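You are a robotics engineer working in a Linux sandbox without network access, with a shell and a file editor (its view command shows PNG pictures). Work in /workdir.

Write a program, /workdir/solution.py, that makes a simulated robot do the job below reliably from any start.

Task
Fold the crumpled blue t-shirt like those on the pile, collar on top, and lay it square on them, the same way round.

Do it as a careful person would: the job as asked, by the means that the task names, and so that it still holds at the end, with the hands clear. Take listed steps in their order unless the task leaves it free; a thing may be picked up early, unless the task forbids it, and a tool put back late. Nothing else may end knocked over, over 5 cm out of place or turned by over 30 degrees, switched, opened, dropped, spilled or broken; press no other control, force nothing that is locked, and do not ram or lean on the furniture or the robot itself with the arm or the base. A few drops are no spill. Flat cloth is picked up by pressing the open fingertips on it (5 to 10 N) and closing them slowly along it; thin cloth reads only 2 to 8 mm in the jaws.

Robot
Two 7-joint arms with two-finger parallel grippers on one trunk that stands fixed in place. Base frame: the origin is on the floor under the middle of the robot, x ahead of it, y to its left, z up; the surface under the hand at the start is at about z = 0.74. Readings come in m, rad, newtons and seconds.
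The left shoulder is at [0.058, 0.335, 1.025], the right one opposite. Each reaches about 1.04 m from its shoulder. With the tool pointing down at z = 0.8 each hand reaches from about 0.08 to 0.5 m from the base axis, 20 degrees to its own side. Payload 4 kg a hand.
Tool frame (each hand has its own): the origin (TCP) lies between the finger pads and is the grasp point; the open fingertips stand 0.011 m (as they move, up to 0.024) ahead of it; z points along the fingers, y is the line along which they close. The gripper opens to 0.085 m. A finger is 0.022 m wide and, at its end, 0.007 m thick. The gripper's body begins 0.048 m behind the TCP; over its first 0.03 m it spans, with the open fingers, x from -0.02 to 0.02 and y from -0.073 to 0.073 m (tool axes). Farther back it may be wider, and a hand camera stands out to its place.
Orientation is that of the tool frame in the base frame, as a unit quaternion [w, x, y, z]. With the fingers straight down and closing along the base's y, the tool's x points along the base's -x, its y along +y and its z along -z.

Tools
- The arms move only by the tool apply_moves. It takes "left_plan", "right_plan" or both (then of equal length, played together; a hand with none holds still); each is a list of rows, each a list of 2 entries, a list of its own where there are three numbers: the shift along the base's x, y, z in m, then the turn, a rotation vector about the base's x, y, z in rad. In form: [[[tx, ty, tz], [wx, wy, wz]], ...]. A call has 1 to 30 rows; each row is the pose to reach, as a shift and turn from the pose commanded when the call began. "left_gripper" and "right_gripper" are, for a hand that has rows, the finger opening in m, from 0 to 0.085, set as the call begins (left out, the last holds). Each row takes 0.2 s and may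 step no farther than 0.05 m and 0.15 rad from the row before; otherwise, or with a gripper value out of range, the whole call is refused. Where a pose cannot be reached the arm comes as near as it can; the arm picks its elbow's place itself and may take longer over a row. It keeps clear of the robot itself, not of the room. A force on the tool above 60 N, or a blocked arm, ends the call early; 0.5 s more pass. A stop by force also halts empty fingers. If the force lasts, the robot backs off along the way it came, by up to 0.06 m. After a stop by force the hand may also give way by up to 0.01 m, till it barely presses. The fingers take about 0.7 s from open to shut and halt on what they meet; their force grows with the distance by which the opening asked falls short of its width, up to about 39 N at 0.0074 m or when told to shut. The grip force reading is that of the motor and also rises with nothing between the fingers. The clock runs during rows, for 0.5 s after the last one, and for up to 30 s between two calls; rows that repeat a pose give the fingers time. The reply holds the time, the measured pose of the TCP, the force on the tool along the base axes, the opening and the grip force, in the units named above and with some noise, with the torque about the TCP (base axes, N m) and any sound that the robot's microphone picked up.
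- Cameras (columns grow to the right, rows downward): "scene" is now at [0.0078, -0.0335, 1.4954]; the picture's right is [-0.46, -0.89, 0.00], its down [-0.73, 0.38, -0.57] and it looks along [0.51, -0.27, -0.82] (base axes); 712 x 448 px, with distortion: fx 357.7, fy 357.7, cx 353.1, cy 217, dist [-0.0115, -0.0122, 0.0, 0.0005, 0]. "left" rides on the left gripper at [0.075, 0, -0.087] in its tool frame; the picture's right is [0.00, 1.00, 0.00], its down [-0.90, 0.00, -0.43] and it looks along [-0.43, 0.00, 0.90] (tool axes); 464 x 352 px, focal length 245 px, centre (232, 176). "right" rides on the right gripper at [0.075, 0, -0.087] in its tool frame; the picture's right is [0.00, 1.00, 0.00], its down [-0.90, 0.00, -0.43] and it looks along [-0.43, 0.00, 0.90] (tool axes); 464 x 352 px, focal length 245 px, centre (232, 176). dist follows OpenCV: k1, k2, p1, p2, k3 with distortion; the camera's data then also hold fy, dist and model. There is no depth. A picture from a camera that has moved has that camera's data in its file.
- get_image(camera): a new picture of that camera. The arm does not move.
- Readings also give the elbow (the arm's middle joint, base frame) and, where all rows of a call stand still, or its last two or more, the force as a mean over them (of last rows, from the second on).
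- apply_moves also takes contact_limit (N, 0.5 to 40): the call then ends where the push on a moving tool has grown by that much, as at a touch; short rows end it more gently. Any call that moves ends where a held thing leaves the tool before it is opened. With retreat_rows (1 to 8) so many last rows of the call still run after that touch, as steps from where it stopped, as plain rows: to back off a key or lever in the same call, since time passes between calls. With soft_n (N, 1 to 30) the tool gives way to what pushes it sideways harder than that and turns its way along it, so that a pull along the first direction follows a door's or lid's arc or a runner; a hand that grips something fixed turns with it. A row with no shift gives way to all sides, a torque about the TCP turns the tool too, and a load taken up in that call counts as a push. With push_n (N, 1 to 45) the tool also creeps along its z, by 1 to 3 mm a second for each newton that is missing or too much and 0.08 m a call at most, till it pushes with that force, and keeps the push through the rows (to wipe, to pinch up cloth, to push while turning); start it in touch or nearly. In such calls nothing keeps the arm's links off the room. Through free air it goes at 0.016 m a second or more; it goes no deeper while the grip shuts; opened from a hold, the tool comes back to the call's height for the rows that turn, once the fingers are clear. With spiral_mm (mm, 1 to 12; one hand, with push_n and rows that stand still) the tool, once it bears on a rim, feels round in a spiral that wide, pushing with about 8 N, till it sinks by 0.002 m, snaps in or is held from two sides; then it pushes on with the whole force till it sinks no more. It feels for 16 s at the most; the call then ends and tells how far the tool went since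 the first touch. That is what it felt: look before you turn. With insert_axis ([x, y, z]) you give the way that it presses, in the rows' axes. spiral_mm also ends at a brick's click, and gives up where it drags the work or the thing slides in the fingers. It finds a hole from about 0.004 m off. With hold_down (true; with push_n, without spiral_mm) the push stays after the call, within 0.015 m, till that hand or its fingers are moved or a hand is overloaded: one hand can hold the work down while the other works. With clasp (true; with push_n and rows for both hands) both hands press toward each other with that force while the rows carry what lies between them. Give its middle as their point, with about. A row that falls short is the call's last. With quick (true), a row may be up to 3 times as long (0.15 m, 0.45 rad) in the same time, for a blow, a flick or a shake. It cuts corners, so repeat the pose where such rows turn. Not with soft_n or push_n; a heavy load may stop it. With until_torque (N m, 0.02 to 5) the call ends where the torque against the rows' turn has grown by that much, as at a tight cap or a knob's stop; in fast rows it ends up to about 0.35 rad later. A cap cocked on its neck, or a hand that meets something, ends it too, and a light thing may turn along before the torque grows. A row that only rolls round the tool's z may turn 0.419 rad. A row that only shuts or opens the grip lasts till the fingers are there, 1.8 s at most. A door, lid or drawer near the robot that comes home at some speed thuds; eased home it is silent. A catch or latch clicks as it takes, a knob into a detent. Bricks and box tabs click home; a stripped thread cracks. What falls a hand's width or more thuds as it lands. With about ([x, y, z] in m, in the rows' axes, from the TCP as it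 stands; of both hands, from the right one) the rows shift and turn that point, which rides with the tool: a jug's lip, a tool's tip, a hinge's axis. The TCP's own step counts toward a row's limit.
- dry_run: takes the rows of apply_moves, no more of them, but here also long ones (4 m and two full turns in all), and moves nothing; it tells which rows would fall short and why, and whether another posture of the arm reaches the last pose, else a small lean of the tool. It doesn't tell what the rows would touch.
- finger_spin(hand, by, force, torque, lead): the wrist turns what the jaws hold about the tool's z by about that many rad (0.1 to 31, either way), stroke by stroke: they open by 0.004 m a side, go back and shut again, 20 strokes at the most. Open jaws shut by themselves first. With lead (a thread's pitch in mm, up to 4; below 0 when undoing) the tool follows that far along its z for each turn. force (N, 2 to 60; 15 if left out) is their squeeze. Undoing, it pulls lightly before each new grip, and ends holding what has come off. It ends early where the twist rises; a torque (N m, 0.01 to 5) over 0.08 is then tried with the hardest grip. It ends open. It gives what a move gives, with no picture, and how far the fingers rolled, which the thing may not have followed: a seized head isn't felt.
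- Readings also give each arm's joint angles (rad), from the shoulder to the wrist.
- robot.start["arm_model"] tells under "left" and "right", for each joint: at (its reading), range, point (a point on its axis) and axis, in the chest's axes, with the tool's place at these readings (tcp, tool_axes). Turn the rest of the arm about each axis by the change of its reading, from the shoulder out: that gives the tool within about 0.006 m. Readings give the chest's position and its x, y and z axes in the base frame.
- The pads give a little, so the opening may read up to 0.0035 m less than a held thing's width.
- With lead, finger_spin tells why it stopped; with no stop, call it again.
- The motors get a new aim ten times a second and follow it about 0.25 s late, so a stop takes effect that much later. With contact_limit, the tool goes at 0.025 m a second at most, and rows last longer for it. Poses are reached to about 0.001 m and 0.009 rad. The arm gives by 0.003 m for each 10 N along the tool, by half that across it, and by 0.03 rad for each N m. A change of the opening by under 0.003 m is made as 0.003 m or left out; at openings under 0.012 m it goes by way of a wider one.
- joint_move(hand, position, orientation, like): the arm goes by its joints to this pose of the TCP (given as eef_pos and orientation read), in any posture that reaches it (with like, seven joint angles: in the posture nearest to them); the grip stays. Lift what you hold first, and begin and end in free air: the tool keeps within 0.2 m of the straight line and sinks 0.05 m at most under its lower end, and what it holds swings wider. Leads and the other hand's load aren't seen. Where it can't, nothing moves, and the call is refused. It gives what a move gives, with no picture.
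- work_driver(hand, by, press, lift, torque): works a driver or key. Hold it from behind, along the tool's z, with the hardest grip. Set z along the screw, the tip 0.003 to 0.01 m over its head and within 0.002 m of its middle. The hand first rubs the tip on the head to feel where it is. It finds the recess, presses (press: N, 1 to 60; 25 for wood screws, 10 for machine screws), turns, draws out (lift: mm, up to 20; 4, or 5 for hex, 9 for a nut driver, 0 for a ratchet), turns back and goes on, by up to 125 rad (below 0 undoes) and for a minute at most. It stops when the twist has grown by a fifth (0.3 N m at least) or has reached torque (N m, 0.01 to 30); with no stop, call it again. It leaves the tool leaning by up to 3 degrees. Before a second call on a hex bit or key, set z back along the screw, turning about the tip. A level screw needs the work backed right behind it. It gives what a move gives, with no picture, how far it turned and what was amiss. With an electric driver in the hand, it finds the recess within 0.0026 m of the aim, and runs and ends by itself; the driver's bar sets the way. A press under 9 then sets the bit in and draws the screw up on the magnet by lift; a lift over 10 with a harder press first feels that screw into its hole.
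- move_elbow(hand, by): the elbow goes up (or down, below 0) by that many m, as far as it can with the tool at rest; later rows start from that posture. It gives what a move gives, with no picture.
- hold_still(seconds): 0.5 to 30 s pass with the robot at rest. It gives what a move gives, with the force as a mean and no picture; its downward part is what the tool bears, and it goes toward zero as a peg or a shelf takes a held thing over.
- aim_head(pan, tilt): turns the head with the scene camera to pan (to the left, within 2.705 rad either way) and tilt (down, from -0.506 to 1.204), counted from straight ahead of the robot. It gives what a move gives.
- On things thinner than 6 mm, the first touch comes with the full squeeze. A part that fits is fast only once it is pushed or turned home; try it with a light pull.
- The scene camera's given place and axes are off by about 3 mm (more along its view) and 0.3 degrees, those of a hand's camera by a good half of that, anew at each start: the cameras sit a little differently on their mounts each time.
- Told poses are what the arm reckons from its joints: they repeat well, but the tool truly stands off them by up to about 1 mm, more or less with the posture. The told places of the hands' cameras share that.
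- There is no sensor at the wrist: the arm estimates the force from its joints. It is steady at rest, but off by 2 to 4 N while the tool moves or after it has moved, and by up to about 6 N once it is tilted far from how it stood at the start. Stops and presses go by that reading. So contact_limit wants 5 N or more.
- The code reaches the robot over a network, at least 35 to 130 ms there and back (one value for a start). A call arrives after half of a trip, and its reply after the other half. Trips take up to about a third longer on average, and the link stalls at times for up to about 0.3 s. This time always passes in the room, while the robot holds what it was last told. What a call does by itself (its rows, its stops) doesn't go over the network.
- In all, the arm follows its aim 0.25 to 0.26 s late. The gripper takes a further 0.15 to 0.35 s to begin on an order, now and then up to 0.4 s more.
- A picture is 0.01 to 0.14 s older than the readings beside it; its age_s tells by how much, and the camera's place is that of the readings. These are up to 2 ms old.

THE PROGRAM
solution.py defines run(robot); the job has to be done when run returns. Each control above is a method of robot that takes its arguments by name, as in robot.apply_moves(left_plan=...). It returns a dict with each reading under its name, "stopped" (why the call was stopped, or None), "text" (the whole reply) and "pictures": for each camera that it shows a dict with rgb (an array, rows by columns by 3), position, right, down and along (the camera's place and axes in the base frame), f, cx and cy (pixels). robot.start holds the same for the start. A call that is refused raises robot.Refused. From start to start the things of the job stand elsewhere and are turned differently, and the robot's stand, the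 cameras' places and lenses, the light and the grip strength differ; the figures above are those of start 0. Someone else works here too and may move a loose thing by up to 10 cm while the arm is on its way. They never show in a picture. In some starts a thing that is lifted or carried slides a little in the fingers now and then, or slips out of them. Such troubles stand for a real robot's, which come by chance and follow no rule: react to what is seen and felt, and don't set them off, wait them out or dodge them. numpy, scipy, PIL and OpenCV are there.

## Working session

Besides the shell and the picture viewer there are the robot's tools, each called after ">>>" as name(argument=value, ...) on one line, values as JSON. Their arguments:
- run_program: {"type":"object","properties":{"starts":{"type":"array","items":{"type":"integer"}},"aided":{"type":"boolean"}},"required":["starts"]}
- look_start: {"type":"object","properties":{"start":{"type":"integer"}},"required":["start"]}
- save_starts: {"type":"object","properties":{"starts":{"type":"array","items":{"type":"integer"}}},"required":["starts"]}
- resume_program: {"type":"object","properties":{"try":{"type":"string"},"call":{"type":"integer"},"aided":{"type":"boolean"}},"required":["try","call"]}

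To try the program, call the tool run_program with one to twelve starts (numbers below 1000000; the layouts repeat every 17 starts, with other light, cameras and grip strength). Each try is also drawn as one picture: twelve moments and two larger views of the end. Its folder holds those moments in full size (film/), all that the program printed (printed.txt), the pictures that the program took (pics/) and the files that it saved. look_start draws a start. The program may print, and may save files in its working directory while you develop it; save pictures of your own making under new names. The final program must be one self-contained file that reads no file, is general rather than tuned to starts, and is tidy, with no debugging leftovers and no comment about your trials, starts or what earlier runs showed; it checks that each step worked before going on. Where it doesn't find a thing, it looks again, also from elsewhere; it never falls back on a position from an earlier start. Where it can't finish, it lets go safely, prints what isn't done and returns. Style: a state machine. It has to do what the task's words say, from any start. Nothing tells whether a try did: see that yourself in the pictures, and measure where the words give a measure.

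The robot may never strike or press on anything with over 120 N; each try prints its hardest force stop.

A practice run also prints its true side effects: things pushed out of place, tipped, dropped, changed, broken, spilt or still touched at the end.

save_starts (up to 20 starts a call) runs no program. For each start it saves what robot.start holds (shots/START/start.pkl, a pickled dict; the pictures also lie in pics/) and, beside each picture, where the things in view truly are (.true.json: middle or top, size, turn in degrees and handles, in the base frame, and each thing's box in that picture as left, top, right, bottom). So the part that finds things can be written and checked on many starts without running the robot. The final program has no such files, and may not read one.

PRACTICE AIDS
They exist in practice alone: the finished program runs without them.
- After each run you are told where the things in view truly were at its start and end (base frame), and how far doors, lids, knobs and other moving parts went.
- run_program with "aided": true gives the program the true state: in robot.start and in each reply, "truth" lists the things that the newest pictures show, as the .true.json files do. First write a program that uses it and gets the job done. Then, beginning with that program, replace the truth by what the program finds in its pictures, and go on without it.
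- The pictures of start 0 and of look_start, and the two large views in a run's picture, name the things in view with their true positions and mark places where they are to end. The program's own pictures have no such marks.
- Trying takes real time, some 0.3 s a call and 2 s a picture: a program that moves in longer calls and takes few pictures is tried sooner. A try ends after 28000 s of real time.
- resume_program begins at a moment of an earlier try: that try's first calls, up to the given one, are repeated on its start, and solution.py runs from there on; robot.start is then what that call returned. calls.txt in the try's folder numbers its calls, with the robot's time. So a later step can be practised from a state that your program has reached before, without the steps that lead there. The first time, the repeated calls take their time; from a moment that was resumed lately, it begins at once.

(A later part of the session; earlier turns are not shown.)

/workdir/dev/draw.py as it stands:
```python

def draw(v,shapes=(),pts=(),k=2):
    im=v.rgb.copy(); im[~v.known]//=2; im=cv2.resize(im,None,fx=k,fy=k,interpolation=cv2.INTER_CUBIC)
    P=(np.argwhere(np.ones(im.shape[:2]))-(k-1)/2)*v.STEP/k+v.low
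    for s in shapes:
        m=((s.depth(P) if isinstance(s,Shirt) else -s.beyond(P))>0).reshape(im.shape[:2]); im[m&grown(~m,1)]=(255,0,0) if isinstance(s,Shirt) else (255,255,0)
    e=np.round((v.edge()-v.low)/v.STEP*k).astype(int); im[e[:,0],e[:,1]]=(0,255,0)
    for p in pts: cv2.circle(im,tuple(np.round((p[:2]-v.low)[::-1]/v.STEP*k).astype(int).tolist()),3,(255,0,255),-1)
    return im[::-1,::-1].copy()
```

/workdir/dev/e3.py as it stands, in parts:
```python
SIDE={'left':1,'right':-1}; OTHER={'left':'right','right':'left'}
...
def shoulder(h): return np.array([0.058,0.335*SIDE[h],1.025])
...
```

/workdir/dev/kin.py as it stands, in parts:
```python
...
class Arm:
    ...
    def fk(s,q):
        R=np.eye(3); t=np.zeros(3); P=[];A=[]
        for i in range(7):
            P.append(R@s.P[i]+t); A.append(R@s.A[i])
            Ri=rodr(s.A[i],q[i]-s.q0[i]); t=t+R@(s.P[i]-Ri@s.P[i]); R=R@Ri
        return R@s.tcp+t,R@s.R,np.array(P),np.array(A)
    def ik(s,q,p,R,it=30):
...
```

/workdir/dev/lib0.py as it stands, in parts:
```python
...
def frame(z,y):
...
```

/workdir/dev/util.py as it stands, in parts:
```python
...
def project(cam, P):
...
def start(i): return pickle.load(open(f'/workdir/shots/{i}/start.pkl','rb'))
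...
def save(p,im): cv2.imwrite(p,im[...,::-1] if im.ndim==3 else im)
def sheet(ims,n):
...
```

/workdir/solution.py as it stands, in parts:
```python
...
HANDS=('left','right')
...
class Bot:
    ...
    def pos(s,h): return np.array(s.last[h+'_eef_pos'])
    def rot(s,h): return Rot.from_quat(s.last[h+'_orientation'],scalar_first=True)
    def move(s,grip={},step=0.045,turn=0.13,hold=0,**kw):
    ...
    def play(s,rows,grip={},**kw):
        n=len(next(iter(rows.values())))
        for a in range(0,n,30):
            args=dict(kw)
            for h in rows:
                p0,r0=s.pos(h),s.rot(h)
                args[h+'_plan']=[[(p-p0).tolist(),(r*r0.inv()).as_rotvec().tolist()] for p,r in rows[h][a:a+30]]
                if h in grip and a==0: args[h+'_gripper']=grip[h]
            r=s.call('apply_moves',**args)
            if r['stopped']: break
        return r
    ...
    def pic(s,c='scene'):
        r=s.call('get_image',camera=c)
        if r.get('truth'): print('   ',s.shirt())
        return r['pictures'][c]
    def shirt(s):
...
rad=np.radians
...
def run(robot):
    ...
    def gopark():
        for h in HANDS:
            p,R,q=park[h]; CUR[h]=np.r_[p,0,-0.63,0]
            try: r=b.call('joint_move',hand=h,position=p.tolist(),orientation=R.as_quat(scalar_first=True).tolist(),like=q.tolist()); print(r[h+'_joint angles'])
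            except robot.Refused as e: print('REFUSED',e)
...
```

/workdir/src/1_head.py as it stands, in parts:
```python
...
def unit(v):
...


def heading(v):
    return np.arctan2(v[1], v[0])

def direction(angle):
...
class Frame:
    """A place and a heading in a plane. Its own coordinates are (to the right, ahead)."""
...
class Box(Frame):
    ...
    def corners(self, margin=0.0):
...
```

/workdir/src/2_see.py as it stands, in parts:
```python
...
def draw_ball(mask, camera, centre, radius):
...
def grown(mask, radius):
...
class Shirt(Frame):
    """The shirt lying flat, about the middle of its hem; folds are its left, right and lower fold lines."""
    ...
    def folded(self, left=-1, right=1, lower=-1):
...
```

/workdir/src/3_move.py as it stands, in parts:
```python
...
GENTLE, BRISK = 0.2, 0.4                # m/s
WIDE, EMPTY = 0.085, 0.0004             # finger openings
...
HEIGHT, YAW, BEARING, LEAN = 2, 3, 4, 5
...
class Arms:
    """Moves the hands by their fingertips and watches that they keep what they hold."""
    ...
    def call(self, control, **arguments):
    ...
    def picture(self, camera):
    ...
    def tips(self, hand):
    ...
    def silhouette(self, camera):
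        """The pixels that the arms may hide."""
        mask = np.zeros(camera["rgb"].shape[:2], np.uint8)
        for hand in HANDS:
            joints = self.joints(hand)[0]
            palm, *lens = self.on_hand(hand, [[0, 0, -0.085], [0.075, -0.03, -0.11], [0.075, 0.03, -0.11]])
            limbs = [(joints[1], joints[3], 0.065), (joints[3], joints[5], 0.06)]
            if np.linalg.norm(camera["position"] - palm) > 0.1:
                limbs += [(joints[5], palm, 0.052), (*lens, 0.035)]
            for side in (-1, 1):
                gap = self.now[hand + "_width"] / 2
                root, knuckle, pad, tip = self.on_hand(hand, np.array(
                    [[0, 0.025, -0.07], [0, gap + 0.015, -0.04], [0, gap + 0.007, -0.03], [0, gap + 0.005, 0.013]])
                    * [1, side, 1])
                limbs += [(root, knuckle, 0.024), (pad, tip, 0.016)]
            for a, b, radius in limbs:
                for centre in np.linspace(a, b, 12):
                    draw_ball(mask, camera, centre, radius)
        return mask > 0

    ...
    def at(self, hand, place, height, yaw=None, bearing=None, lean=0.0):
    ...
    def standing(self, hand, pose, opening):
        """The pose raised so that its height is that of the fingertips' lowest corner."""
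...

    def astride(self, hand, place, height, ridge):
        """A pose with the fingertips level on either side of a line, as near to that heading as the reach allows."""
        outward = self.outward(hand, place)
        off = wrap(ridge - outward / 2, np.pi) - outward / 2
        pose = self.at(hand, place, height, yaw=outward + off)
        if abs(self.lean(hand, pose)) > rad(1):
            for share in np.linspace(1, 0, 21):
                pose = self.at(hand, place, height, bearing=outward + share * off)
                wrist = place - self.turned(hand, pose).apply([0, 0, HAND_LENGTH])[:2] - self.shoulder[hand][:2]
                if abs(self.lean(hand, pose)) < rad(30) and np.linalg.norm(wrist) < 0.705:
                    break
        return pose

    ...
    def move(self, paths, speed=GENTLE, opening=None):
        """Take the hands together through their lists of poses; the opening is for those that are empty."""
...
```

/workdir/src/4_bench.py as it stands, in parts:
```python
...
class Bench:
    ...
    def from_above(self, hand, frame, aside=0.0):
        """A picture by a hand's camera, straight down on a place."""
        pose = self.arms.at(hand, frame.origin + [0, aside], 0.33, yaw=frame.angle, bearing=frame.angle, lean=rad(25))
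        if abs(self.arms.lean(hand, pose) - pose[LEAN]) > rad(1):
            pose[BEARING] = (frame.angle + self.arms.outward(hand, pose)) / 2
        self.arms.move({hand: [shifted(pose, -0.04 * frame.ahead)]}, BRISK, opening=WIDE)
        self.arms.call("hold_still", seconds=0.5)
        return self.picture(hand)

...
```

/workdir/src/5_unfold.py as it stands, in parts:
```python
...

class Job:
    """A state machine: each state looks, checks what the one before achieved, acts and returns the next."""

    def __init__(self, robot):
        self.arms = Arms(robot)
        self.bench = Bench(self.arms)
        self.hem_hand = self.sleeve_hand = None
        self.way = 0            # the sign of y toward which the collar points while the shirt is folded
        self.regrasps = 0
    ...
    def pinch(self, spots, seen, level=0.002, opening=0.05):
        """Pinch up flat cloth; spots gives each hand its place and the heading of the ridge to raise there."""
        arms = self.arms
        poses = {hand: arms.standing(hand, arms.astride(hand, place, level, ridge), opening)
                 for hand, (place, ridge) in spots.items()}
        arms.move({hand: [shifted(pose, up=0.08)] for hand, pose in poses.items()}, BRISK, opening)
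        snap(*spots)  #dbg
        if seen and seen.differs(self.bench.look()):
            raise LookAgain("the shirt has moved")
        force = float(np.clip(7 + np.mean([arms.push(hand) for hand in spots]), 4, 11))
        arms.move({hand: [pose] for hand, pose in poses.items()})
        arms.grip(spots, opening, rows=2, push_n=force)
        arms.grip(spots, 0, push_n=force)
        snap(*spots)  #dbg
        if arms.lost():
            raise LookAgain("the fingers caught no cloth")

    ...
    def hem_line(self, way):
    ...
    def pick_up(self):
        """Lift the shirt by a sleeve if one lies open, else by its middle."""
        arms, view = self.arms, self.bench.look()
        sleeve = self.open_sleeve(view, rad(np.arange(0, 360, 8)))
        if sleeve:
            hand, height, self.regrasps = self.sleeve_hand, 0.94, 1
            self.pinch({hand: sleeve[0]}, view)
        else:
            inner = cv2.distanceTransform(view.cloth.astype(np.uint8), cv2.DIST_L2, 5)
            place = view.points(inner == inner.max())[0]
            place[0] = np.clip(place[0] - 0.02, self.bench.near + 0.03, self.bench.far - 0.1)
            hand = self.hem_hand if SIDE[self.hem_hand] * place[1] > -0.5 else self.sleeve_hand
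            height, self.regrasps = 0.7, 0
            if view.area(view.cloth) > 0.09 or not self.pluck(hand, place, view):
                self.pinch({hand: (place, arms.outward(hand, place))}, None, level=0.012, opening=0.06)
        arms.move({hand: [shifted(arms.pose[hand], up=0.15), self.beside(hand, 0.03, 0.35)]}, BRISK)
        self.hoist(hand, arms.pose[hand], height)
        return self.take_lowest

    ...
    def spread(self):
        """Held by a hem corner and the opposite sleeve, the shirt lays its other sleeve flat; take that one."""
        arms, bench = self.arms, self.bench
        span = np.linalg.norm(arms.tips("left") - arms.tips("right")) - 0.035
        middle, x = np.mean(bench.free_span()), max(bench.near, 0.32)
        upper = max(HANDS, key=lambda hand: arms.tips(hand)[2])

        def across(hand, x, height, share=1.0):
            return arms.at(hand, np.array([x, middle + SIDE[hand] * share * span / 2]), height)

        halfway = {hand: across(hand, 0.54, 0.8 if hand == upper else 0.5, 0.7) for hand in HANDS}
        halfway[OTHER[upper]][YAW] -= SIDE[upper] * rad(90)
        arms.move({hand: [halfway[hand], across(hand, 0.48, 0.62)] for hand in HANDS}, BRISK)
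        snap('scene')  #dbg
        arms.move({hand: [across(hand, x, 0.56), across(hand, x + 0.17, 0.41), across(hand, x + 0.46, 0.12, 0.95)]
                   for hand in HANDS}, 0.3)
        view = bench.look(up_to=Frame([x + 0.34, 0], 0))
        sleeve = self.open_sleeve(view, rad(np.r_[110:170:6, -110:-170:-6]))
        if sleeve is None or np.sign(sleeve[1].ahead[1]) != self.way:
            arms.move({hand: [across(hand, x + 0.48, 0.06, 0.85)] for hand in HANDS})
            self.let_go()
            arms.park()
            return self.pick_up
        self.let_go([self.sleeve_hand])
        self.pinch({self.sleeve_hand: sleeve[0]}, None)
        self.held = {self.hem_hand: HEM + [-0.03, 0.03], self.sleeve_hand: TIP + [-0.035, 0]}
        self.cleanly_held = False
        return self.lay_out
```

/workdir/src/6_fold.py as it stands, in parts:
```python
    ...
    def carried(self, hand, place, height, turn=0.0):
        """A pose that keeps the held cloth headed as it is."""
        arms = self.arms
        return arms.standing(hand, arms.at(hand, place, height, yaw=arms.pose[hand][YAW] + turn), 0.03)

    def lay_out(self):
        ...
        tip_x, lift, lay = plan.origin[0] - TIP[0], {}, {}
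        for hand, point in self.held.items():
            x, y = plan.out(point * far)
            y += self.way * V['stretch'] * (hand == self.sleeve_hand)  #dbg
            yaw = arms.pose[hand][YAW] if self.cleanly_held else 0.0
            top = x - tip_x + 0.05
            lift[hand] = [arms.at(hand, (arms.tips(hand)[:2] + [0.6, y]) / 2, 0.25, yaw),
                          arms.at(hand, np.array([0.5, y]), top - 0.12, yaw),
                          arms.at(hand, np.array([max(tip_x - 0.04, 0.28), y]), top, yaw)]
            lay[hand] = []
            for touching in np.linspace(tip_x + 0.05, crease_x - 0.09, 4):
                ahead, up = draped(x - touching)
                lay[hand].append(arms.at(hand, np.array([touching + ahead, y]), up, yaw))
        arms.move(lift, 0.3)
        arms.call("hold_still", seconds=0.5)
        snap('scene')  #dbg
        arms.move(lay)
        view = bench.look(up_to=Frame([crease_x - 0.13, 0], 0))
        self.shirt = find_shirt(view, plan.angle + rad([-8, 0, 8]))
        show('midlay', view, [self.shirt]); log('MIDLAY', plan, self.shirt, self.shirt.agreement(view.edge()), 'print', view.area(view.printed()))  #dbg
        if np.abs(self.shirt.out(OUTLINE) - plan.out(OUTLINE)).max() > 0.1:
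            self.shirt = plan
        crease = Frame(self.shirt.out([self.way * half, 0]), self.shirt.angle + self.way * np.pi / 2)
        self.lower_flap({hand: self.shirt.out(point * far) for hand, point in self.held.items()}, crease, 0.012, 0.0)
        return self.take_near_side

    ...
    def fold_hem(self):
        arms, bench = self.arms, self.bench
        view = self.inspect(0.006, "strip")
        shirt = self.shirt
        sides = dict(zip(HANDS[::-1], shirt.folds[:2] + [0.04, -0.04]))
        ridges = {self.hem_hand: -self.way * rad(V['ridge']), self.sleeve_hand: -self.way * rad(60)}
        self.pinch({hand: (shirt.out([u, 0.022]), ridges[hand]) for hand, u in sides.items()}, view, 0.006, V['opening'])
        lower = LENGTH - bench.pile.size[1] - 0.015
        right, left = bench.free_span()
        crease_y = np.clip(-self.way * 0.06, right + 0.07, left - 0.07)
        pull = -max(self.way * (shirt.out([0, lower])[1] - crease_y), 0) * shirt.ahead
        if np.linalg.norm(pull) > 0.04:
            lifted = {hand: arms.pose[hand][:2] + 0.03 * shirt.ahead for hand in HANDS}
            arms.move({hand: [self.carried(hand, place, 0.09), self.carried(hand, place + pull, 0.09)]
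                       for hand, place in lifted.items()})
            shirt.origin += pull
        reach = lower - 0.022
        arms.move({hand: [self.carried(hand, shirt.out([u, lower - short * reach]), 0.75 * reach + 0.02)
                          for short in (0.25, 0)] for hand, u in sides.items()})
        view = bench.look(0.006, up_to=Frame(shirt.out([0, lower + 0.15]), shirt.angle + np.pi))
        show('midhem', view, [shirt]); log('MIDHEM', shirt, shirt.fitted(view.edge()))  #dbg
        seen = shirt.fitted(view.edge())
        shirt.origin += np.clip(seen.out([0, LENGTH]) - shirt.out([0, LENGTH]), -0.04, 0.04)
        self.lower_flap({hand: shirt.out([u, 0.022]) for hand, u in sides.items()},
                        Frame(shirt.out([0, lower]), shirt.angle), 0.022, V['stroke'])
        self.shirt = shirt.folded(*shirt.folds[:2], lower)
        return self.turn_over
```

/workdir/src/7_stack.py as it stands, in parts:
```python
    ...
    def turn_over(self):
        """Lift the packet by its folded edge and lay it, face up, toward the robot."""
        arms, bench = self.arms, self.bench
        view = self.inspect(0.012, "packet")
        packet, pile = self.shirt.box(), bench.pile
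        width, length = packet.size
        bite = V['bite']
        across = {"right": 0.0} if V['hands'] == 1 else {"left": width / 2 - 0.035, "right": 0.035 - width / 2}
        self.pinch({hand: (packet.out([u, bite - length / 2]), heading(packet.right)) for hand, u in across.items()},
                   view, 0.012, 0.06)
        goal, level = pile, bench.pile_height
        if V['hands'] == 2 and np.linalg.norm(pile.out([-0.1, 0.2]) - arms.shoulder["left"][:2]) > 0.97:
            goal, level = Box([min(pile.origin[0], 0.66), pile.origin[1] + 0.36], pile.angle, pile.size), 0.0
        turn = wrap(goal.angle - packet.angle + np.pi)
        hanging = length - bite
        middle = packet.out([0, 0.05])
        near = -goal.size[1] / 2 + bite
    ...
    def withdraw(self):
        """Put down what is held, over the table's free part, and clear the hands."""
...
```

```bash
cd /workdir; cat > dev/hooks.py <<'E'

# ================= development hooks
import pickle, time, json, os, glob
V = dict(stretch=0.0, hem=0, opening=0.05, stroke=0.05, ridge=85, bite=0.035, hands=1)
G = dict(n=0, k=0, setbacks=0, t0=time.time(), mock=False)
PILES = np.array([(.577,-.415),(.459,-.383),(.448,-.233),(.731,-.449),(.616,-.595),(.494,-.84),(.495,-.314),(.606,-.66),(.55,-.70),(.514,-.774),(.637,-.656),(.571,-.662),(.569,-.401),(.663,-.61),(.598,-.564),(.627,-.384),(.475,-.558)])
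def fmt(a):
    if isinstance(a, Frame): return f"<{a.origin.round(3)} {np.degrees(a.angle):.1f} {np.round(getattr(a,'folds',getattr(a,'size',[])),3)}>"
    if isinstance(a, (str, Exception, dict)) or a is None: return str(a)
    return str(np.round(np.asarray(a, float), 4).tolist())
def log(*a):
    with open('log.txt', 'a') as f: f.write(' '.join(map(fmt, a)) + '\n')
def show(name, v, shapes=(), pts=()):
    if not G['mock']: cv2.imwrite(f"v{G['n']:03d}_{name}.png", draw(v, shapes, pts, 1)[..., ::-1])
def snap(*cams):
    if not G['mock']:
        for c in cams: G['job'].arms.picture(c)
def stop():
    G['job'].withdraw(); raise SystemExit
def setback():
    G['setbacks'] += 1
    if G['setbacks'] > V.get('setbacks', 2): stop()
def _call(self, control, **kw):
    t = time.time(); r = self.now = getattr(self.robot, control)(**kw); G['n'] += 1
    what = kw.get('camera') or ','.join(f"{k[0]}{len(v)}" for k, v in kw.items() if k.endswith('plan'))
    if control == 'get_image':
        tr = [x for x in (r.get('truth') or []) if 'work' in x['name']]
        log(f" #{G['n']} pic {what}", {k: tr[0][k] for k in ('centre', 'size', 'top_z', 'own_corners', 'neck') if k in tr[0]} if tr and what == 'scene' else '')
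    else:
        log(f" #{G['n']} {control} {what} real {time.time()-t:.0f} t={r['time_s']}", *[f"| {self.tips(h).round(3)} F{r[h+'_force']} w{r[h+'_width']} e{r[h+'_elbow'][1]:.2f}" for h in HANDS], r.get('stopped') or '')
    return r
Arms.call = _call
def checkpoint(job, state):
    log('=====', state.__name__, 'call', G['n'], 'wall', time.time() - G['t0'])
    if G['mock']: G['state'] = state.__name__; return
    enc = lambda o: ('FRAME', type(o).__name__, o.__dict__) if isinstance(o, Frame) else o
    pickle.dump(dict(state=state.__name__, n=G['n'], V=V, start={k: job.arms.start[k] for k in ('arm_model', 'chest axes', 'chest position')},
                     parts=[{k: enc(v) for k, v in o.__dict__.items() if k not in ('arms', 'bench', 'robot', 'start', 'now')} for o in (job, job.bench, job.arms)]),
                open(f"s{G['n']:03d}_{state.__name__}.pkl", 'wb'))
    if time.time() - G['t0'] > V.get('limit', 3000) or state.__name__ == V.get('until'): raise SystemExit
def resume(job, state):
    G['job'] = job; saved = G.get('saved')
    if saved:
        for o, d in zip((job, job.bench, job.arms), saved['parts']):
            for k, v in d.items():
                if isinstance(v, tuple) and v[0] == 'FRAME': f = object.__new__(globals()[v[1]]); f.__dict__.update(v[2]); v = f
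                setattr(o, k, v)
        state = getattr(job, V.get('state', saved['state'])); G['n'] = saved['n']
    log('VARIANT', V)
    return state
_run = run
def run(robot):
    if not G['mock']:
        for f in sorted(glob.glob('/workdir/queue/*.json')):
            try: os.rename(f, f + '.taken')
            except OSError: continue
            V.update(json.load(open(f + '.taken'))); break
        else:
            if QUEUE: V.update(QUEUE[int(abs(robot.start['left_eef_pos'][0]) * 1e4) % len(QUEUE)])
        if robot.start['time_s'] > 1:
            G['saved'] = pickle.load(open(V['from'], 'rb'))
            for k, v in G['saved']['start'].items(): robot.start[k] = v
    try: _run(robot)
    except SystemExit: pass
    except Exception:
        import traceback; log(traceback.format_exc()); print(traceback.format_exc()[-600:])
    log('END wall', time.time() - G['t0'])
E
cat > dev/build.py <<'E'
"""build.py dev '[{variant}, ...]' | final"""
import glob, sys, json, os, shutil
src = ''.join(open(f).read() for f in sorted(glob.glob('/workdir/src/*.py')))
if sys.argv[1] == 'final':
    src = ''.join(l for l in src.splitlines(True) if not l.rstrip().endswith('#dbg'))
else:
    q = eval(sys.argv[2]) if len(sys.argv) > 2 else []
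    shutil.rmtree('/workdir/queue', ignore_errors=True); os.makedirs('/workdir/queue')
    for i, v in enumerate(q): json.dump(v, open(f'/workdir/queue/{i:02d}.json', 'w'))
    src += open('/workdir/dev/draw.py').read() + open('/workdir/dev/hooks.py').read() + f'QUEUE = {q!r}\n'
compile(src, 'solution.py', 'exec'); open('/workdir/solution.py', 'w').write(src); print(len(src.splitlines()), 'lines')
E
python dev/build.py dev
```

```text
1161 lines
```

```bash
cd /workdir; cat > dev/mock.py <<'E'
"""Kinematic mock with an ideal drawn cloth: checks code paths, reach, walls and arm-arm clearance."""
import sys, os; sys.path.insert(0,'/workdir/dev'); os.makedirs('/tmp/mock',exist_ok=True); os.chdir('/tmp/mock')
from util import start as load_start
from kin import Arm
exec(compile(open('/workdir/solution.py').read(),'/workdir/solution.py','exec'))
TABLES=[(.344,.546),(.194,.594),(.2,.711),(.398,.495),(.359,.354),(.254,.15),(.251,.651),(.392,.252),(.302,.207),(.239,.198),(.398,.294),(.302,.309),(.242,.561),(.392,.3),(.338,.351),(.401,.6),(.191,.396)]
class Mock:
    class Refused(Exception): pass
    def __init__(s,i):
        s.start=load_start(i); s.x0,s.yl=TABLES[i]; s.pile=Box(PILES[i],rad([8,-8,0][i%3]),(0.28,0.345))
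        s.A={h:Arm(s.start,h) for h in HANDS}; s.q={h:s.A[h].q0 for h in HANDS}; s.w={h:0.085 for h in HANDS}; s.t=0; s.head=(0,0.93); s.worst={}; s.hist=[]
    def note(s,kind,v,info):
        k=(G['state'],kind)
        if v>s.worst.get(k,(0,))[0]: s.worst[k]=(round(float(v),3),G['n']+1,info)
    def rep(s):
        r=dict(s.start); r['time_s']=round(s.t,1); r['stopped']=None
        for h in HANDS:
            p,R,P,_=s.A[h].fk(s.q[h]); r[h+'_eef_pos']=p.round(4).tolist(); r[h+'_orientation']=Rotation.from_matrix(R).as_quat(scalar_first=True); r[h+'_joint angles']=s.q[h]; r[h+'_width']=s.w[h]; r[h+'_elbow']=P[3]
        return r
    def balls(s,h):
        p,R,P,_=s.A[h].fk(s.q[h]); T=lambda *v:p+R@v; g=s.w[h]/2
        L=[(P[1],P[3],.047),(P[3],P[5],.045),(P[5],T(0,0,-.09),.042),(T(.075,-.03,-.105),T(.075,.03,-.105),.022)]+[(T(0,k*(g+.012),-.06),T(0,k*g,.01),.018) for k in(1,-1)]
        return np.vstack([np.c_[np.linspace(a,b,12),np.full(12,r)] for a,b,r in L])
    def check(s):
        a,b=B=[s.balls(h) for h in HANDS]; d=np.linalg.norm(a[:,None,:3]-b[None,:,:3],axis=2)-a[:,None,3]-b[None,:,3]
        s.note('ARMS<3cm',0.03-d.min(),[int(k)//12 for k in np.unravel_index(d.argmin(),d.shape)])
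        for h,x in zip(HANDS,B):
            s.note('WALL<5cm',(s.yl-1.22+0.05+x[:,3]-x[:,1]).max(),x[(x[:,1]-x[:,3]).argmin()].round(2)); s.note('BACK',(x[:,0]+x[:,3]-s.x0-0.69).max(),h)
            m=x[12:48]; s.note('LOW',(0.79+m[:,3]-m[:,2]).max(),h); s.note('HEAD',(0.13+x[:,3]-np.linalg.norm(x[:,:3]-[0,0,1.48],axis=1)).max(),h)
    def joint_move(s,hand,like,**k):
        for q in np.linspace(s.q[hand],like,8): s.q[hand]=q; s.check()
        s.t+=3.6; return s.rep()
    def aim_head(s,pan,tilt): s.head=(pan,tilt); return s.rep()
    def hold_still(s,seconds): s.t+=seconds; return s.rep()
    def apply_moves(s,**k):
        H=[h for h in HANDS if h+'_plan' in k]; base={h:s.A[h].fk(s.q[h])[:2] for h in H}; n=len(k[H[0]+'_plan']); assert n<=30; m=3 if k.get('quick') else 1
        for h in H:
            if h+'_gripper' in k: s.t+=2.5*(n==1); s.w[h]=max(k[h+'_gripper'],0.004)
            P=np.array([[[0]*3]*2]+k[h+'_plan']); R=Rotation.from_rotvec(P[:,1])
            assert np.linalg.norm(np.diff(P[:,0],axis=0),axis=1).max()<0.05*m and (R[1:]*R[:-1].inv()).magnitude().max()<0.15*m
        for i in range(n):
            for h in H:
                t,w=k[h+'_plan'][i]; p=base[h][0]+t; q,e=s.A[h].ik(s.q[h],p,Rotation.from_rotvec(w).as_matrix()@base[h][1])
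                s.note('ERR',e-0.003,(h,p.round(2),q.round(2))); s.note('FAST',abs(q-s.q[h]).max()-0.9,(h,p.round(2),q.round(2))); s.q[h]=q
            s.check()
        s.t+=n*0.2+0.6; return s.rep()
    def get_image(s,camera):
        c=dict(s.start['pictures'][camera]); job=G['job']; st=G['state']
        if camera=='scene':
            R=Rotation.from_euler('ZY',s.head).as_matrix(); c.update(position=np.array([0.02,-0.03,1.495]),along=R[:,0],right=-R[:,1],down=-R[:,2])
        else:
            p,R,_,_=s.A[camera].fk(s.q[camera]); c.update(position=p+R@[.075,0,-.087],right=R[:,1],down=R@unit([-.9,0,-.43]),along=R@unit([-.43,0,.9]))
        im=np.full(c['rgb'].shape,(110,105,100),np.uint8); blue=(60,80,115)
        def poly(P,z,col): cv2.fillPoly(im,[np.round(8*project(c,np.c_[P,np.zeros(len(P))+TABLE+z])).astype(np.int32)],col,shift=3)
        def badge(f,z): poly(f.origin+0.05*direction(np.arange(0,6.28,.3)).T,z,(220,190,60)); poly(Box(f.out([0,-.08]),f.angle,(.18,.02)).corners(),z,(220,220,220))
        def shirt(sh,z=0.003):
            P=np.vstack([np.linspace(a,b,30) for a,b in zip(OUTLINE,np.roll(OUTLINE,-1,0))]); poly(sh.out(np.clip(P,sh.folds[[0,2]],[sh.folds[1],1])),z,blue)
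        poly(Box([s.x0+.35,s.yl-.6],0,(1.2,.7)).corners(),0,(170,140,90)); poly(s.pile.corners(),0.03,blue); badge(Frame(s.pile.out([0,-.02]),s.pile.angle),0.039)
        T={h:job.arms.tips(h) for h in job.arms.holding}
        if st in('survey','pick_up'): poly([s.x0+.17,s.yl-.58]+0.11*direction(np.arange(0,6.28,.3)).T,0.01,blue)
        elif st=='take_lowest':
            t=max(T.values(),key=lambda t:t[2]); L=[0.33+0.1*(len(str(s.x0))%3),0.75][min(job.regrasps,1)]; m=np.zeros(im.shape[:2],np.uint8)
            for z in np.arange(t[2]-L+0.02,t[2],0.01): draw_ball(m,c,np.r_[t[:2]+[0.02,-0.02],z+TABLE],0.02)
            im[m>0]=blue
        elif st=='spread':
            a=job.way*rad(139.5); shirt(Shirt(T[job.hem_hand][:2]+[0.06,0]-Frame([0,0],a).out(HEM*[-job.way,1]),a))
        elif st=='lay_out': shirt(Shirt([max(0.80,job.bench.near+0.52)-0.13,job.hem_line(job.way)],job.way*np.pi/2))
        elif st=='take_near_side':
            shirt(job.shirt.folded(*sorted([job.way*.14,-job.way])))
            if not job.cleanly_held: badge(Frame(job.shirt.out([0,.46]),job.shirt.angle),0.003)
        else: exec(open('/workdir/dev/mock_end.py').read())
        c['rgb']=im; r=s.rep(); r['pictures']={camera:c}; return r
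G['mock']=True; V.update(eval(sys.argv[1]))
for i in map(int,sys.argv[2:]):
    if os.path.exists('log.txt'): os.remove('log.txt')
    G.update(n=0,setbacks=0); m=Mock(i); run(m); print('START',i,'way',G['job'].way,'time',round(m.t),'last',G['state'])
    for k,v in m.worst.items(): print('    ',*k,*v)
E
echo "shirt(job.shirt)" > dev/mock_end.py; time python dev/mock.py "{}" 0 5; grep -v "^ #" /tmp/mock/log.txt | cut -c1-220 | tail -40
```

```text
survey: the pile does not show from close by
survey: the pile does not show from close by
survey: the pile does not show from close by
START 0 way 0 time 55 last survey
survey: the pile does not show from close by
survey: the pile does not show from close by
survey: the pile does not show from close by
START 5 way 0 time 58 last survey
VARIANT {'stretch': 0.0, 'hem': 0, 'opening': 0.05, 'stroke': 0.05, 'ridge': 85, 'bite': 0.035, 'hands': 1}
===== survey call 0.0 wall 3.0295
SETBACK the pile does not show from close by
===== survey call 20.0 wall 3.9104
SETBACK the pile does not show from close by
===== survey call 38.0 wall 4.8281
SETBACK the pile does not show from close by
END wall 5.9304
real	0m6.934s
user	0m6.084s
sys	0m1.354s
```

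```bash
cd /workdir/dev; cat > t2.py <<'E'
from util import start as st, save, sheet
exec(open('../solution.py').read())
class R: pass
ims=[]
for i in (0,5):
    R.start=st(i); a=Arms(R)
    for c in ('scene','left','right'):
        cam={k:(np.array(v) if isinstance(v,list) else v) for k,v in R.start['pictures'][c].items()}; m=a.silhouette(cam); im=cam['rgb'].copy(); im[m&grown(~m,1)]=(255,0,0); ims.append(im)
save('/tmp/t.png',sheet(ims,3))
E
python t2.py
```

```text
(no output)
```

View /tmp/t.png

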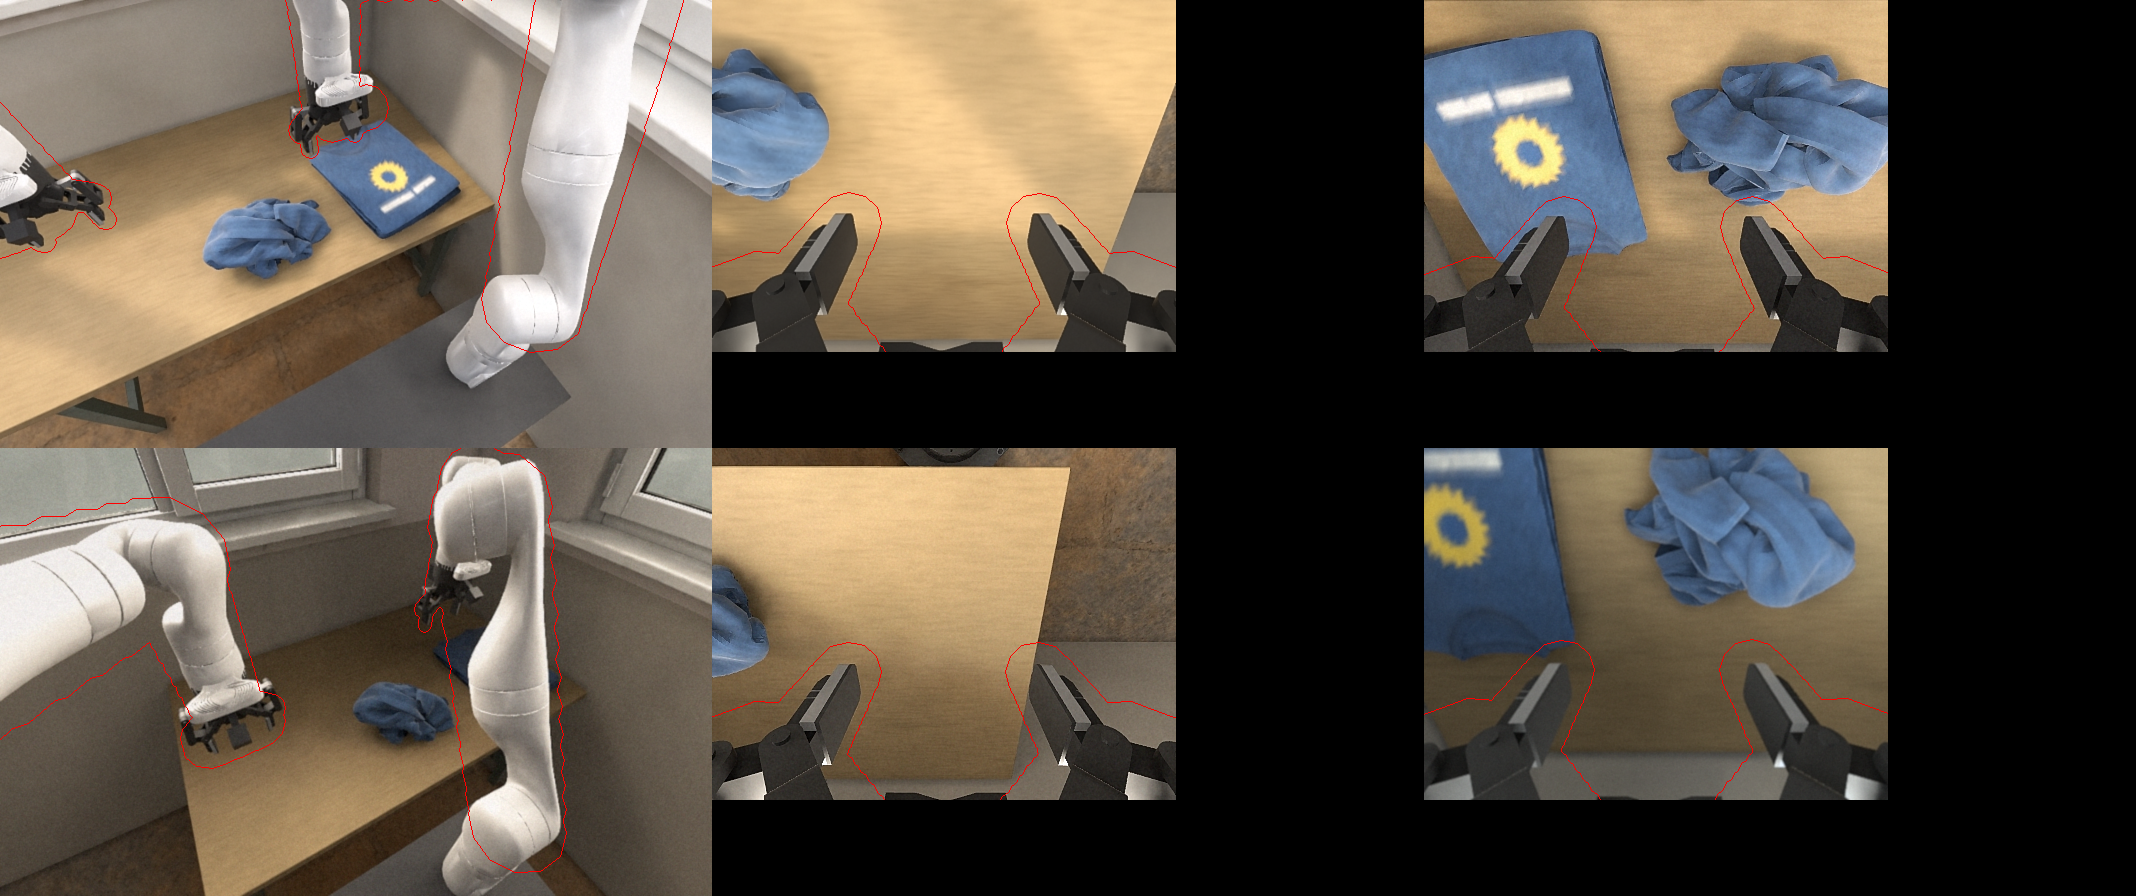

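```bash
cd /workdir; sed -i 's/\[0, gap + 0.007, -0.03\], \[0, gap + 0.005, 0.013\]/[0, gap + 0.01, -0.03], [0, gap + 0.007, 0.019 - gap \/ 4]/; s/(pad, tip, 0.016)/(pad, tip, 0.014)/' src/3_move.py; sed -i 's/shifted(pose, -0.04 \* frame.ahead)/shifted(pose, -0.125 * frame.ahead)/' src/4_bench.py
python - <<'E'
s=open('/workdir/src/4_bench.py').read()
a=s.index('        pose = self.arms.at(hand, frame.origin + [0, aside]'); b=s.index('        self.arms.call("hold_still", seconds=0.5)\n        return self.picture(hand)')
s=s[:a]+'''        pose = self.arms.at(hand, frame.out([0, -0.125]) + [0, aside], 0.35, bearing=frame.angle, lean=rad(25))
        self.arms.move({hand: [pose]}, BRISK, opening=WIDE)
'''+s[b:]
open('/workdir/src/4_bench.py','w').write(s)
E
python dev/build.py dev; time python dev/mock.py "{}" 0 5; grep -v "^ #" /tmp/mock/log.txt | cut -c1-220 | tail -40
```

```text
1159 lines
START 0 way 1 time 220 last check
     fold_hem ARMS<3cm 0.037 89 [1, 1]
START 5 way -1 time 222 last check
     lay_out FAST 0.196 43 ('right', array([ 0.27, -0.4 ,  1.5 ]), array([-2.94,  0.25, -2.96,  0.59,  0.28,  2.04,  0.21]))
     lay_out HEAD 0.018 51 right
     lay_out ERR 0.001 58 ('right', array([ 0.27, -0.39,  1.51]), array([-0.23, -0.25,  0.04,  0.59,  0.  ,  2.04,  0.27]))
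     fold_hem ARMS<3cm 0.037 88 [1, 1]
VARIANT {'stretch': 0.0, 'hem': 0, 'opening': 0.05, 'stroke': 0.05, 'ridge': 85, 'bite': 0.035, 'hands': 1}
===== survey call 0.0 wall 5.3162
SURVEY [0.255, 0.955, -1.05, 0.15] badge <[ 0.474 -0.84 ] -0.5 []> pile <[ 0.495 -0.84 ] -0.1 [0.279 0.344]> 0.0399 [-0.0431, -0.0112, -0.0146]
===== pick_up call 13.0 wall 6.3403
sleeve fit <[ 0.599 -0.42 ] 240.3 [-1.  1. -1.]> 0.1975
===== take_lowest call 20.0 wall 6.872
   hangs 29.5 0.1825 -0.1271
LOWEST [0.5618, -0.1301, 0.17] holder [0.54, -0.11, 0.7]
LENGTH 0.5127 1.0
===== take_lowest call 28.0 wall 7.2141
   hangs 43.9 0.1825 -0.1271
LOWEST [0.5623, -0.1326, 0.17] holder [0.5399, -0.11, 0.9201]
LENGTH 0.7336 2.0
===== spread call 33.0 wall 7.4042
sleeve fit <[ 0.994 -0.124] -139.5 [-1.  1. -1.]> 0.895
   tip off [0.001, 0.0011] 0.2375
===== lay_out call 42.0 wall 7.8981
MIDLAY <[0.661 0.115] -90.0 [-1.  1. -1.]> <[0.672 0.113] -90.1 [-1.  1. -1.]> 0.9075 print 0.0
===== take_near_side call 51.0 wall 8.3504
SIDE <[0.674 0.112] -90.2 [-0.139  1.    -1.   ]> flaw 0.005 crease off -0.0004 print 0.0111 clean 0.0 [[0.234, 0.0004], [0.3673, 0.5158]]
===== lay_out call 57.0 wall 8.7672
MIDLAY <[0.661 0.115] -90.0 [-1.  1. -1.]> <[0.672 0.114] -90.1 [-1.  1. -1.]> 1.165 print 0.0
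===== take_near_side call 66.0 wall 9.2176
SIDE <[0.674 0.113] -90.1 [-0.139  1.    -1.   ]> flaw 0.0048 crease off -0.0004 print 0.0 clean 1.0 [[0.2341, 0.0011], [0.3655, 0.5139]]
===== fold_near_side call 72.0 wall 9.4289
===== fold_hem call 78.0 wall 9.5186
INSPECT strip <[0.674 0.113] -90.1 [-0.139  0.139 -1.   ]> -> <[0.674 0.112] -90.1 [-0.136  0.141 -1.   ]> out 0.0031 in 0.0058 size [0.2775, 0.686]
MIDHEM <[0.675 0.387] -90.1 [-0.136  0.141 -1.   ]> <[0.674 0.388] -90.2 [-0.135  0.142 -1.   ]>
===== turn_over call 92.0 wall 9.9863
INSPECT packet <[0.673 0.388] -90.1 [-0.136  0.141  0.327]> -> <[0.665 0.391] -90.2 [-0.136  0.139  0.332]> out 0.0032 in 0.0034 size [0.2745, 0.3544]
===== check call 104.0 wall 10.3517
END wall 10.3976
real	0m11.124s
user	0m11.266s
sys	0m0.735s
```

```bash
cd /workdir; python - <<'E'
def sub(f,*pairs):
    s=open(f).read()
    for a,b in zip(pairs[::2],pairs[1::2]):
        assert a in s,(f,a); s=s.replace(a,b)
    open(f,'w').write(s)
open('dev/ed.py','w').write('''def sub(f,*pairs):
    import glob
    f=glob.glob('/workdir/src/'+f+'*')[0] if len(f)==1 else f
    s=open(f).read()
    for a,b in zip(pairs[::2],pairs[1::2]):
        assert a in s,(f,a); s=s.replace(a,b)
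    open(f,'w').write(s)
''')
sub('src/3_move.py','def astride(self, hand, place, height, ridge):','def astride(self, hand, height, place, ridge, lean=0.0):',
'yaw=outward + off)','yaw=outward + off, lean=lean)','bearing=outward + share * off)','bearing=outward + share * off, lean=lean)')
sub('src/5_unfold.py','''arms.astride(hand, place, level, ridge), opening)
                 for hand, (place, ridge) in spots.items()}''','arms.astride(hand, level, *spot), opening) for hand, spot in spots.items()}',
'''        arms.move({hand: [across(hand, x, 0.56), across''','''        arms.move({hand: [from_outside(hand, across(hand, x, 0.56)), across''',
'''class Job:''','''def from_outside(hand, pose):
    """The pose with the fingers leaning inward, which keeps the wrist of a high hand from over the shoulder."""
    return np.r_[pose[:BEARING], -SIDE[hand] * rad(65), pose[LEAN]]


class Job:''')
sub('src/6_fold.py','arms.at(hand, np.array([max(tip_x - 0.04, 0.28), y]), top, yaw)]','from_outside(hand, arms.at(hand, np.array([max(tip_x - 0.04, 0.29), y]), top, yaw))]',
'''        return arms.standing(hand, arms.at(hand, place, height, yaw=arms.pose[hand][YAW] + turn), 0.03)''',
'''        pose = arms.at(hand, place, height, yaw=arms.pose[hand][YAW] + turn, lean=arms.pose[hand][LEAN])
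        return arms.standing(hand, pose, 0.03)''',
"{self.hem_hand: -self.way * rad(V['ridge']), self.sleeve_hand: -self.way * rad(60)}","{self.hem_hand: (self.way * rad(V['ridge']), rad(28)), self.sleeve_hand: (-self.way * rad(60), 0)}",
"ridges[hand])","*ridges[hand])")
sub('src/7_stack.py',"heading(packet.right))","heading(packet.right), rad(28) * (hand == self.hem_hand and len(across) == 2))")
E
python dev/build.py dev; (python dev/mock.py "{}" 0 1 2 3 4 5 6 7 8 9 10 11 12 13 14 15 16 > /tmp/a.txt &  python dev/mock.py "dict(hands=2,hem=2,ridge=45)" 0 1 2 3 4 5 6 7 8 9 10 11 12 13 14 15 16 > /tmp/b.txt; wait); cat /tmp/a.txt; echo; cat /tmp/b.txt
```

```text
1164 lines
START 0 way 1 time 230 last check
     spread ERR 0.014 35 ('left', array([0.35, 0.49, 1.32]), array([-0.85,  0.11, -0.38,  0.9 ,  0.01,  2.04, -0.02]))
     spread FAST 0.712 35 ('left', array([0.35, 0.49, 1.32]), array([0.59, 0.15, 1.24, 0.94, 0.02, 2.04, 0.14]))
START 1 way 1 time 230 last check
     spread ERR 0.016 35 ('left', array([0.34, 0.53, 1.32]), array([-0.65,  0.12, -0.04,  0.86,  0.01,  2.04, -0.  ]))
     spread FAST 0.311 35 ('left', array([0.34, 0.53, 1.32]), array([0.39, 0.19, 1.17, 0.89, 0.02, 2.04, 0.15]))
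     lay_out FAST 0.056 44 ('left', array([0.32, 0.41, 1.46]), array([ 0.29, -0.18,  1.44,  1.42, -1.36,  2.04,  0.58]))
START 2 way 1 time 236 last check
     take_lowest WALL<5cm 0.065 30 [ 0.4  -0.48  1.23  0.05]
     spread ERR 0.019 37 ('left', array([0.34, 0.65, 1.32]), array([-1.27,  0.35, -0.58,  0.64,  0.02,  2.04, -0.13]))
     lay_out ERR 0.018 50 ('left', array([0.72, 0.52, 0.88]), array([-3.05, -1.31, -1.52,  0.82, -1.42,  1.72,  0.76]))
     lay_out HEAD 0.042 53 left
     lay_out FAST 0.726 61 ('left', array([0.35, 0.52, 1.45]), array([-1.76,  0.14, -0.33,  1.35, -1.5 ,  2.04,  0.89]))
START 3 way 1 time 226 last check
START 4 way -1 time 227 last check
     fold_hem LOW 0.001 83 right
START 5 way -1 time 233 last check
     spread ERR 0.016 35 ('right', array([ 0.34, -0.62,  1.32]), array([-0.93,  0.25, -0.16,  0.71,  0.  ,  2.04, -0.02]))
     lay_out FAST 0.177 44 ('right', array([ 0.34, -0.41,  1.45]), array([-0.5 , -0.1 ,  0.79,  1.46, -1.42,  2.04,  0.73]))
START 6 way 1 time 231 last check
     take_lowest WALL<5cm 0.041 28 [ 0.36 -0.51  1.25  0.05]
     spread ERR 0.015 35 ('left', array([0.34, 0.59, 1.32]), array([-0.68,  0.2 ,  0.09,  0.77,  0.  ,  2.04,  0.01]))
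     lay_out HEAD 0.031 51 left
START 7 way -1 time 227 last check
START 8 way -1 time 230 last check
     spread ERR 0.016 35 ('right', array([ 0.34, -0.52,  1.32]), array([-0.38,  0.1 ,  0.24,  0.88,  0.02,  2.04,  0.01]))
     spread FAST 0.302 35 ('right', array([ 0.34, -0.52,  1.32]), array([-0.38,  0.1 ,  0.24,  0.88,  0.02,  2.04,  0.01]))
START 9 way -1 time 230 last check
     spread ERR 0.015 35 ('right', array([ 0.34, -0.55,  1.32]), array([-0.26,  0.14,  0.47,  0.84,  0.01,  2.04,  0.05]))
     spread FAST 0.261 35 ('right', array([ 0.34, -0.55,  1.32]), array([-0.26,  0.14,  0.47,  0.84,  0.01,  2.04,  0.05]))
START 10 way -1 time 227 last check
START 11 way -1 time 228 last check
START 12 way 1 time 228 last check
     spread ERR 0.016 35 ('left', array([0.33, 0.51, 1.32]), array([-0.92,  0.07, -0.38,  0.94,  0.03,  2.04, -0.01]))
     spread FAST 0.993 35 ('left', array([0.33, 0.5 , 1.32]), array([0.8 , 0.15, 1.51, 0.97, 0.04, 2.04, 0.15]))
START 13 way -1 time 227 last check
START 14 way -1 time 227 last check
START 15 way 1 time 231 last check
     spread ERR 0.015 35 ('left', array([0.41, 0.53, 1.32]), array([-0.39,  0.24,  0.18,  0.74,  0.  ,  2.04,  0.04]))
     lay_out FAST 0.163 59 ('left', array([0.39, 0.41, 1.47]), array([-1.37,  0.08, -0.19,  1.43, -1.59,  2.04,  0.62]))
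START 16 way 1 time 227 last check
     lay_out FAST 0.07 58 ('right', array([ 0.28, -0.3 ,  1.4 ]), array([ 0.78, -0.29,  0.82,  1.  , -0.42,  2.04, -0.2 ]))
     fold_hem LOW 0.002 84 left

START 0 way 1 time 239 last check
     spread ERR 0.014 35 ('left', array([0.35, 0.49, 1.32]), array([-0.85,  0.11, -0.38,  0.9 ,  0.01,  2.04, -0.02]))
     spread FAST 0.712 35 ('left', array([0.35, 0.49, 1.32]), array([0.59, 0.15, 1.24, 0.94, 0.02, 2.04, 0.14]))
     turn_over ARMS<3cm 0.0 101 [2, 3]
     turn_over WALL<5cm 0.051 106 [ 0.15 -0.63  1.31  0.05]
START 1 way 1 time 239 last check
     spread ERR 0.016 35 ('left', array([0.34, 0.53, 1.32]), array([-0.65,  0.12, -0.04,  0.86,  0.01,  2.04, -0.  ]))
     spread FAST 0.311 35 ('left', array([0.34, 0.53, 1.32]), array([0.39, 0.19, 1.17, 0.89, 0.02, 2.04, 0.15]))
     lay_out FAST 0.056 44 ('left', array([0.32, 0.41, 1.46]), array([ 0.29, -0.18,  1.44,  1.42, -1.36,  2.04,  0.58]))
     turn_over ARMS<3cm 0.002 100 [2, 3]
     turn_over WALL<5cm 0.082 104 [ 0.11 -0.61  1.33  0.05]
START 2 way 1 time 245 last check
     take_lowest WALL<5cm 0.065 30 [ 0.4  -0.48  1.23  0.05]
     spread ERR 0.019 37 ('left', array([0.34, 0.65, 1.32]), array([-1.27,  0.35, -0.58,  0.64,  0.02,  2.04, -0.13]))
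     lay_out ERR 0.018 50 ('left', array([0.72, 0.52, 0.88]), array([-3.05, -1.31, -1.52,  0.82, -1.42,  1.72,  0.76]))
     lay_out HEAD 0.042 53 left
     lay_out FAST 0.745 61 ('left', array([0.35, 0.52, 1.45]), array([-1.76,  0.14, -0.33,  1.35, -1.5 ,  2.04,  0.89]))
     turn_over WALL<5cm 0.126 106 [ 0.23 -0.54  1.35  0.05]
START 3 way 1 time 235 last check
     turn_over ARMS<3cm 0.0 100 [2, 3]
START 4 way -1 time 237 last check
     fold_hem LOW 0.001 83 right
     turn_over ARMS<3cm 0.001 100 [3, 2]
START 5 way -1 time 242 last check
     spread ERR 0.016 35 ('right', array([ 0.34, -0.62,  1.32]), array([-0.93,  0.25, -0.16,  0.71,  0.  ,  2.04, -0.02]))
     lay_out FAST 0.177 44 ('right', array([ 0.34, -0.41,  1.45]), array([-0.5 , -0.1 ,  0.79,  1.46, -1.42,  2.04,  0.73]))
     turn_over ARMS<3cm 0.004 100 [3, 2]
START 6 way 1 time 241 last check
     take_lowest WALL<5cm 0.041 28 [ 0.36 -0.51  1.25  0.05]
     spread ERR 0.015 35 ('left', array([0.34, 0.59, 1.32]), array([-0.68,  0.2 ,  0.09,  0.77,  0.  ,  2.04,  0.01]))
     lay_out HEAD 0.031 51 left
     turn_over ARMS<3cm 0.002 100 [2, 3]
     turn_over WALL<5cm 0.135 104 [ 0.17 -0.61  1.32  0.05]
START 7 way -1 time 236 last check
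     turn_over ARMS<3cm 0.0 100 [3, 2]
START 8 way -1 time 240 last check
     spread ERR 0.016 35 ('right', array([ 0.34, -0.52,  1.32]), array([-0.38,  0.1 ,  0.24,  0.88,  0.02,  2.04,  0.01]))
     spread FAST 0.302 35 ('right', array([ 0.34, -0.52,  1.32]), array([-0.38,  0.1 ,  0.24,  0.88,  0.02,  2.04,  0.01]))
     turn_over ARMS<3cm 0.001 101 [3, 2]
START 9 way -1 time 239 last check
     spread ERR 0.015 35 ('right', array([ 0.34, -0.55,  1.32]), array([-0.26,  0.14,  0.47,  0.84,  0.01,  2.04,  0.05]))
     spread FAST 0.261 35 ('right', array([ 0.34, -0.55,  1.32]), array([-0.26,  0.14,  0.47,  0.84,  0.01,  2.04,  0.05]))
     turn_over ARMS<3cm 0.002 100 [3, 2]
START 10 way -1 time 236 last check
     turn_over ARMS<3cm 0.002 100 [3, 2]
START 11 way -1 time 238 last check
     turn_over ARMS<3cm 0.001 100 [3, 2]
START 12 way 1 time 237 last check
     spread ERR 0.016 35 ('left', array([0.33, 0.51, 1.32]), array([-0.92,  0.07, -0.38,  0.94,  0.03,  2.04, -0.01]))
     spread FAST 0.993 35 ('left', array([0.33, 0.5 , 1.32]), array([0.8 , 0.15, 1.51, 0.97, 0.04, 2.04, 0.15]))
     turn_over ARMS<3cm 0.001 100 [2, 3]
     turn_over WALL<5cm 0.06 104 [ 0.15 -0.62  1.31  0.05]
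START 13 way -1 time 236 last check
     turn_over ARMS<3cm 0.002 100 [3, 2]
START 14 way -1 time 236 last check
     lay_out FAST 0.024 58 ('left', array([0.31, 0.31, 1.38]), array([ 0.64, -0.23,  0.94,  1.06, -0.55,  2.04,  1.56]))
     turn_over ARMS<3cm 0.0 100 [3, 2]
START 15 way 1 time 241 last check
     spread ERR 0.015 35 ('left', array([0.41, 0.53, 1.32]), array([-0.39,  0.24,  0.18,  0.74,  0.  ,  2.04,  0.04]))
     lay_out FAST 0.163 59 ('left', array([0.39, 0.41, 1.47]), array([-1.37,  0.08, -0.19,  1.43, -1.59,  2.04,  0.62]))
     turn_over ARMS<3cm 0.001 101 [2, 3]
     turn_over WALL<5cm 0.081 106 [ 0.19 -0.6   1.32  0.05]
START 16 way 1 time 234 last check
     lay_out FAST 0.166 58 ('right', array([ 0.28, -0.31,  1.38]), array([ 0.94, -0.33,  0.86,  1.  , -0.28,  2.04,  1.33]))
     fold_hem LOW 0.002 84 left
     turn_over ARMS<3cm 0.001 99 [2, 3]
```

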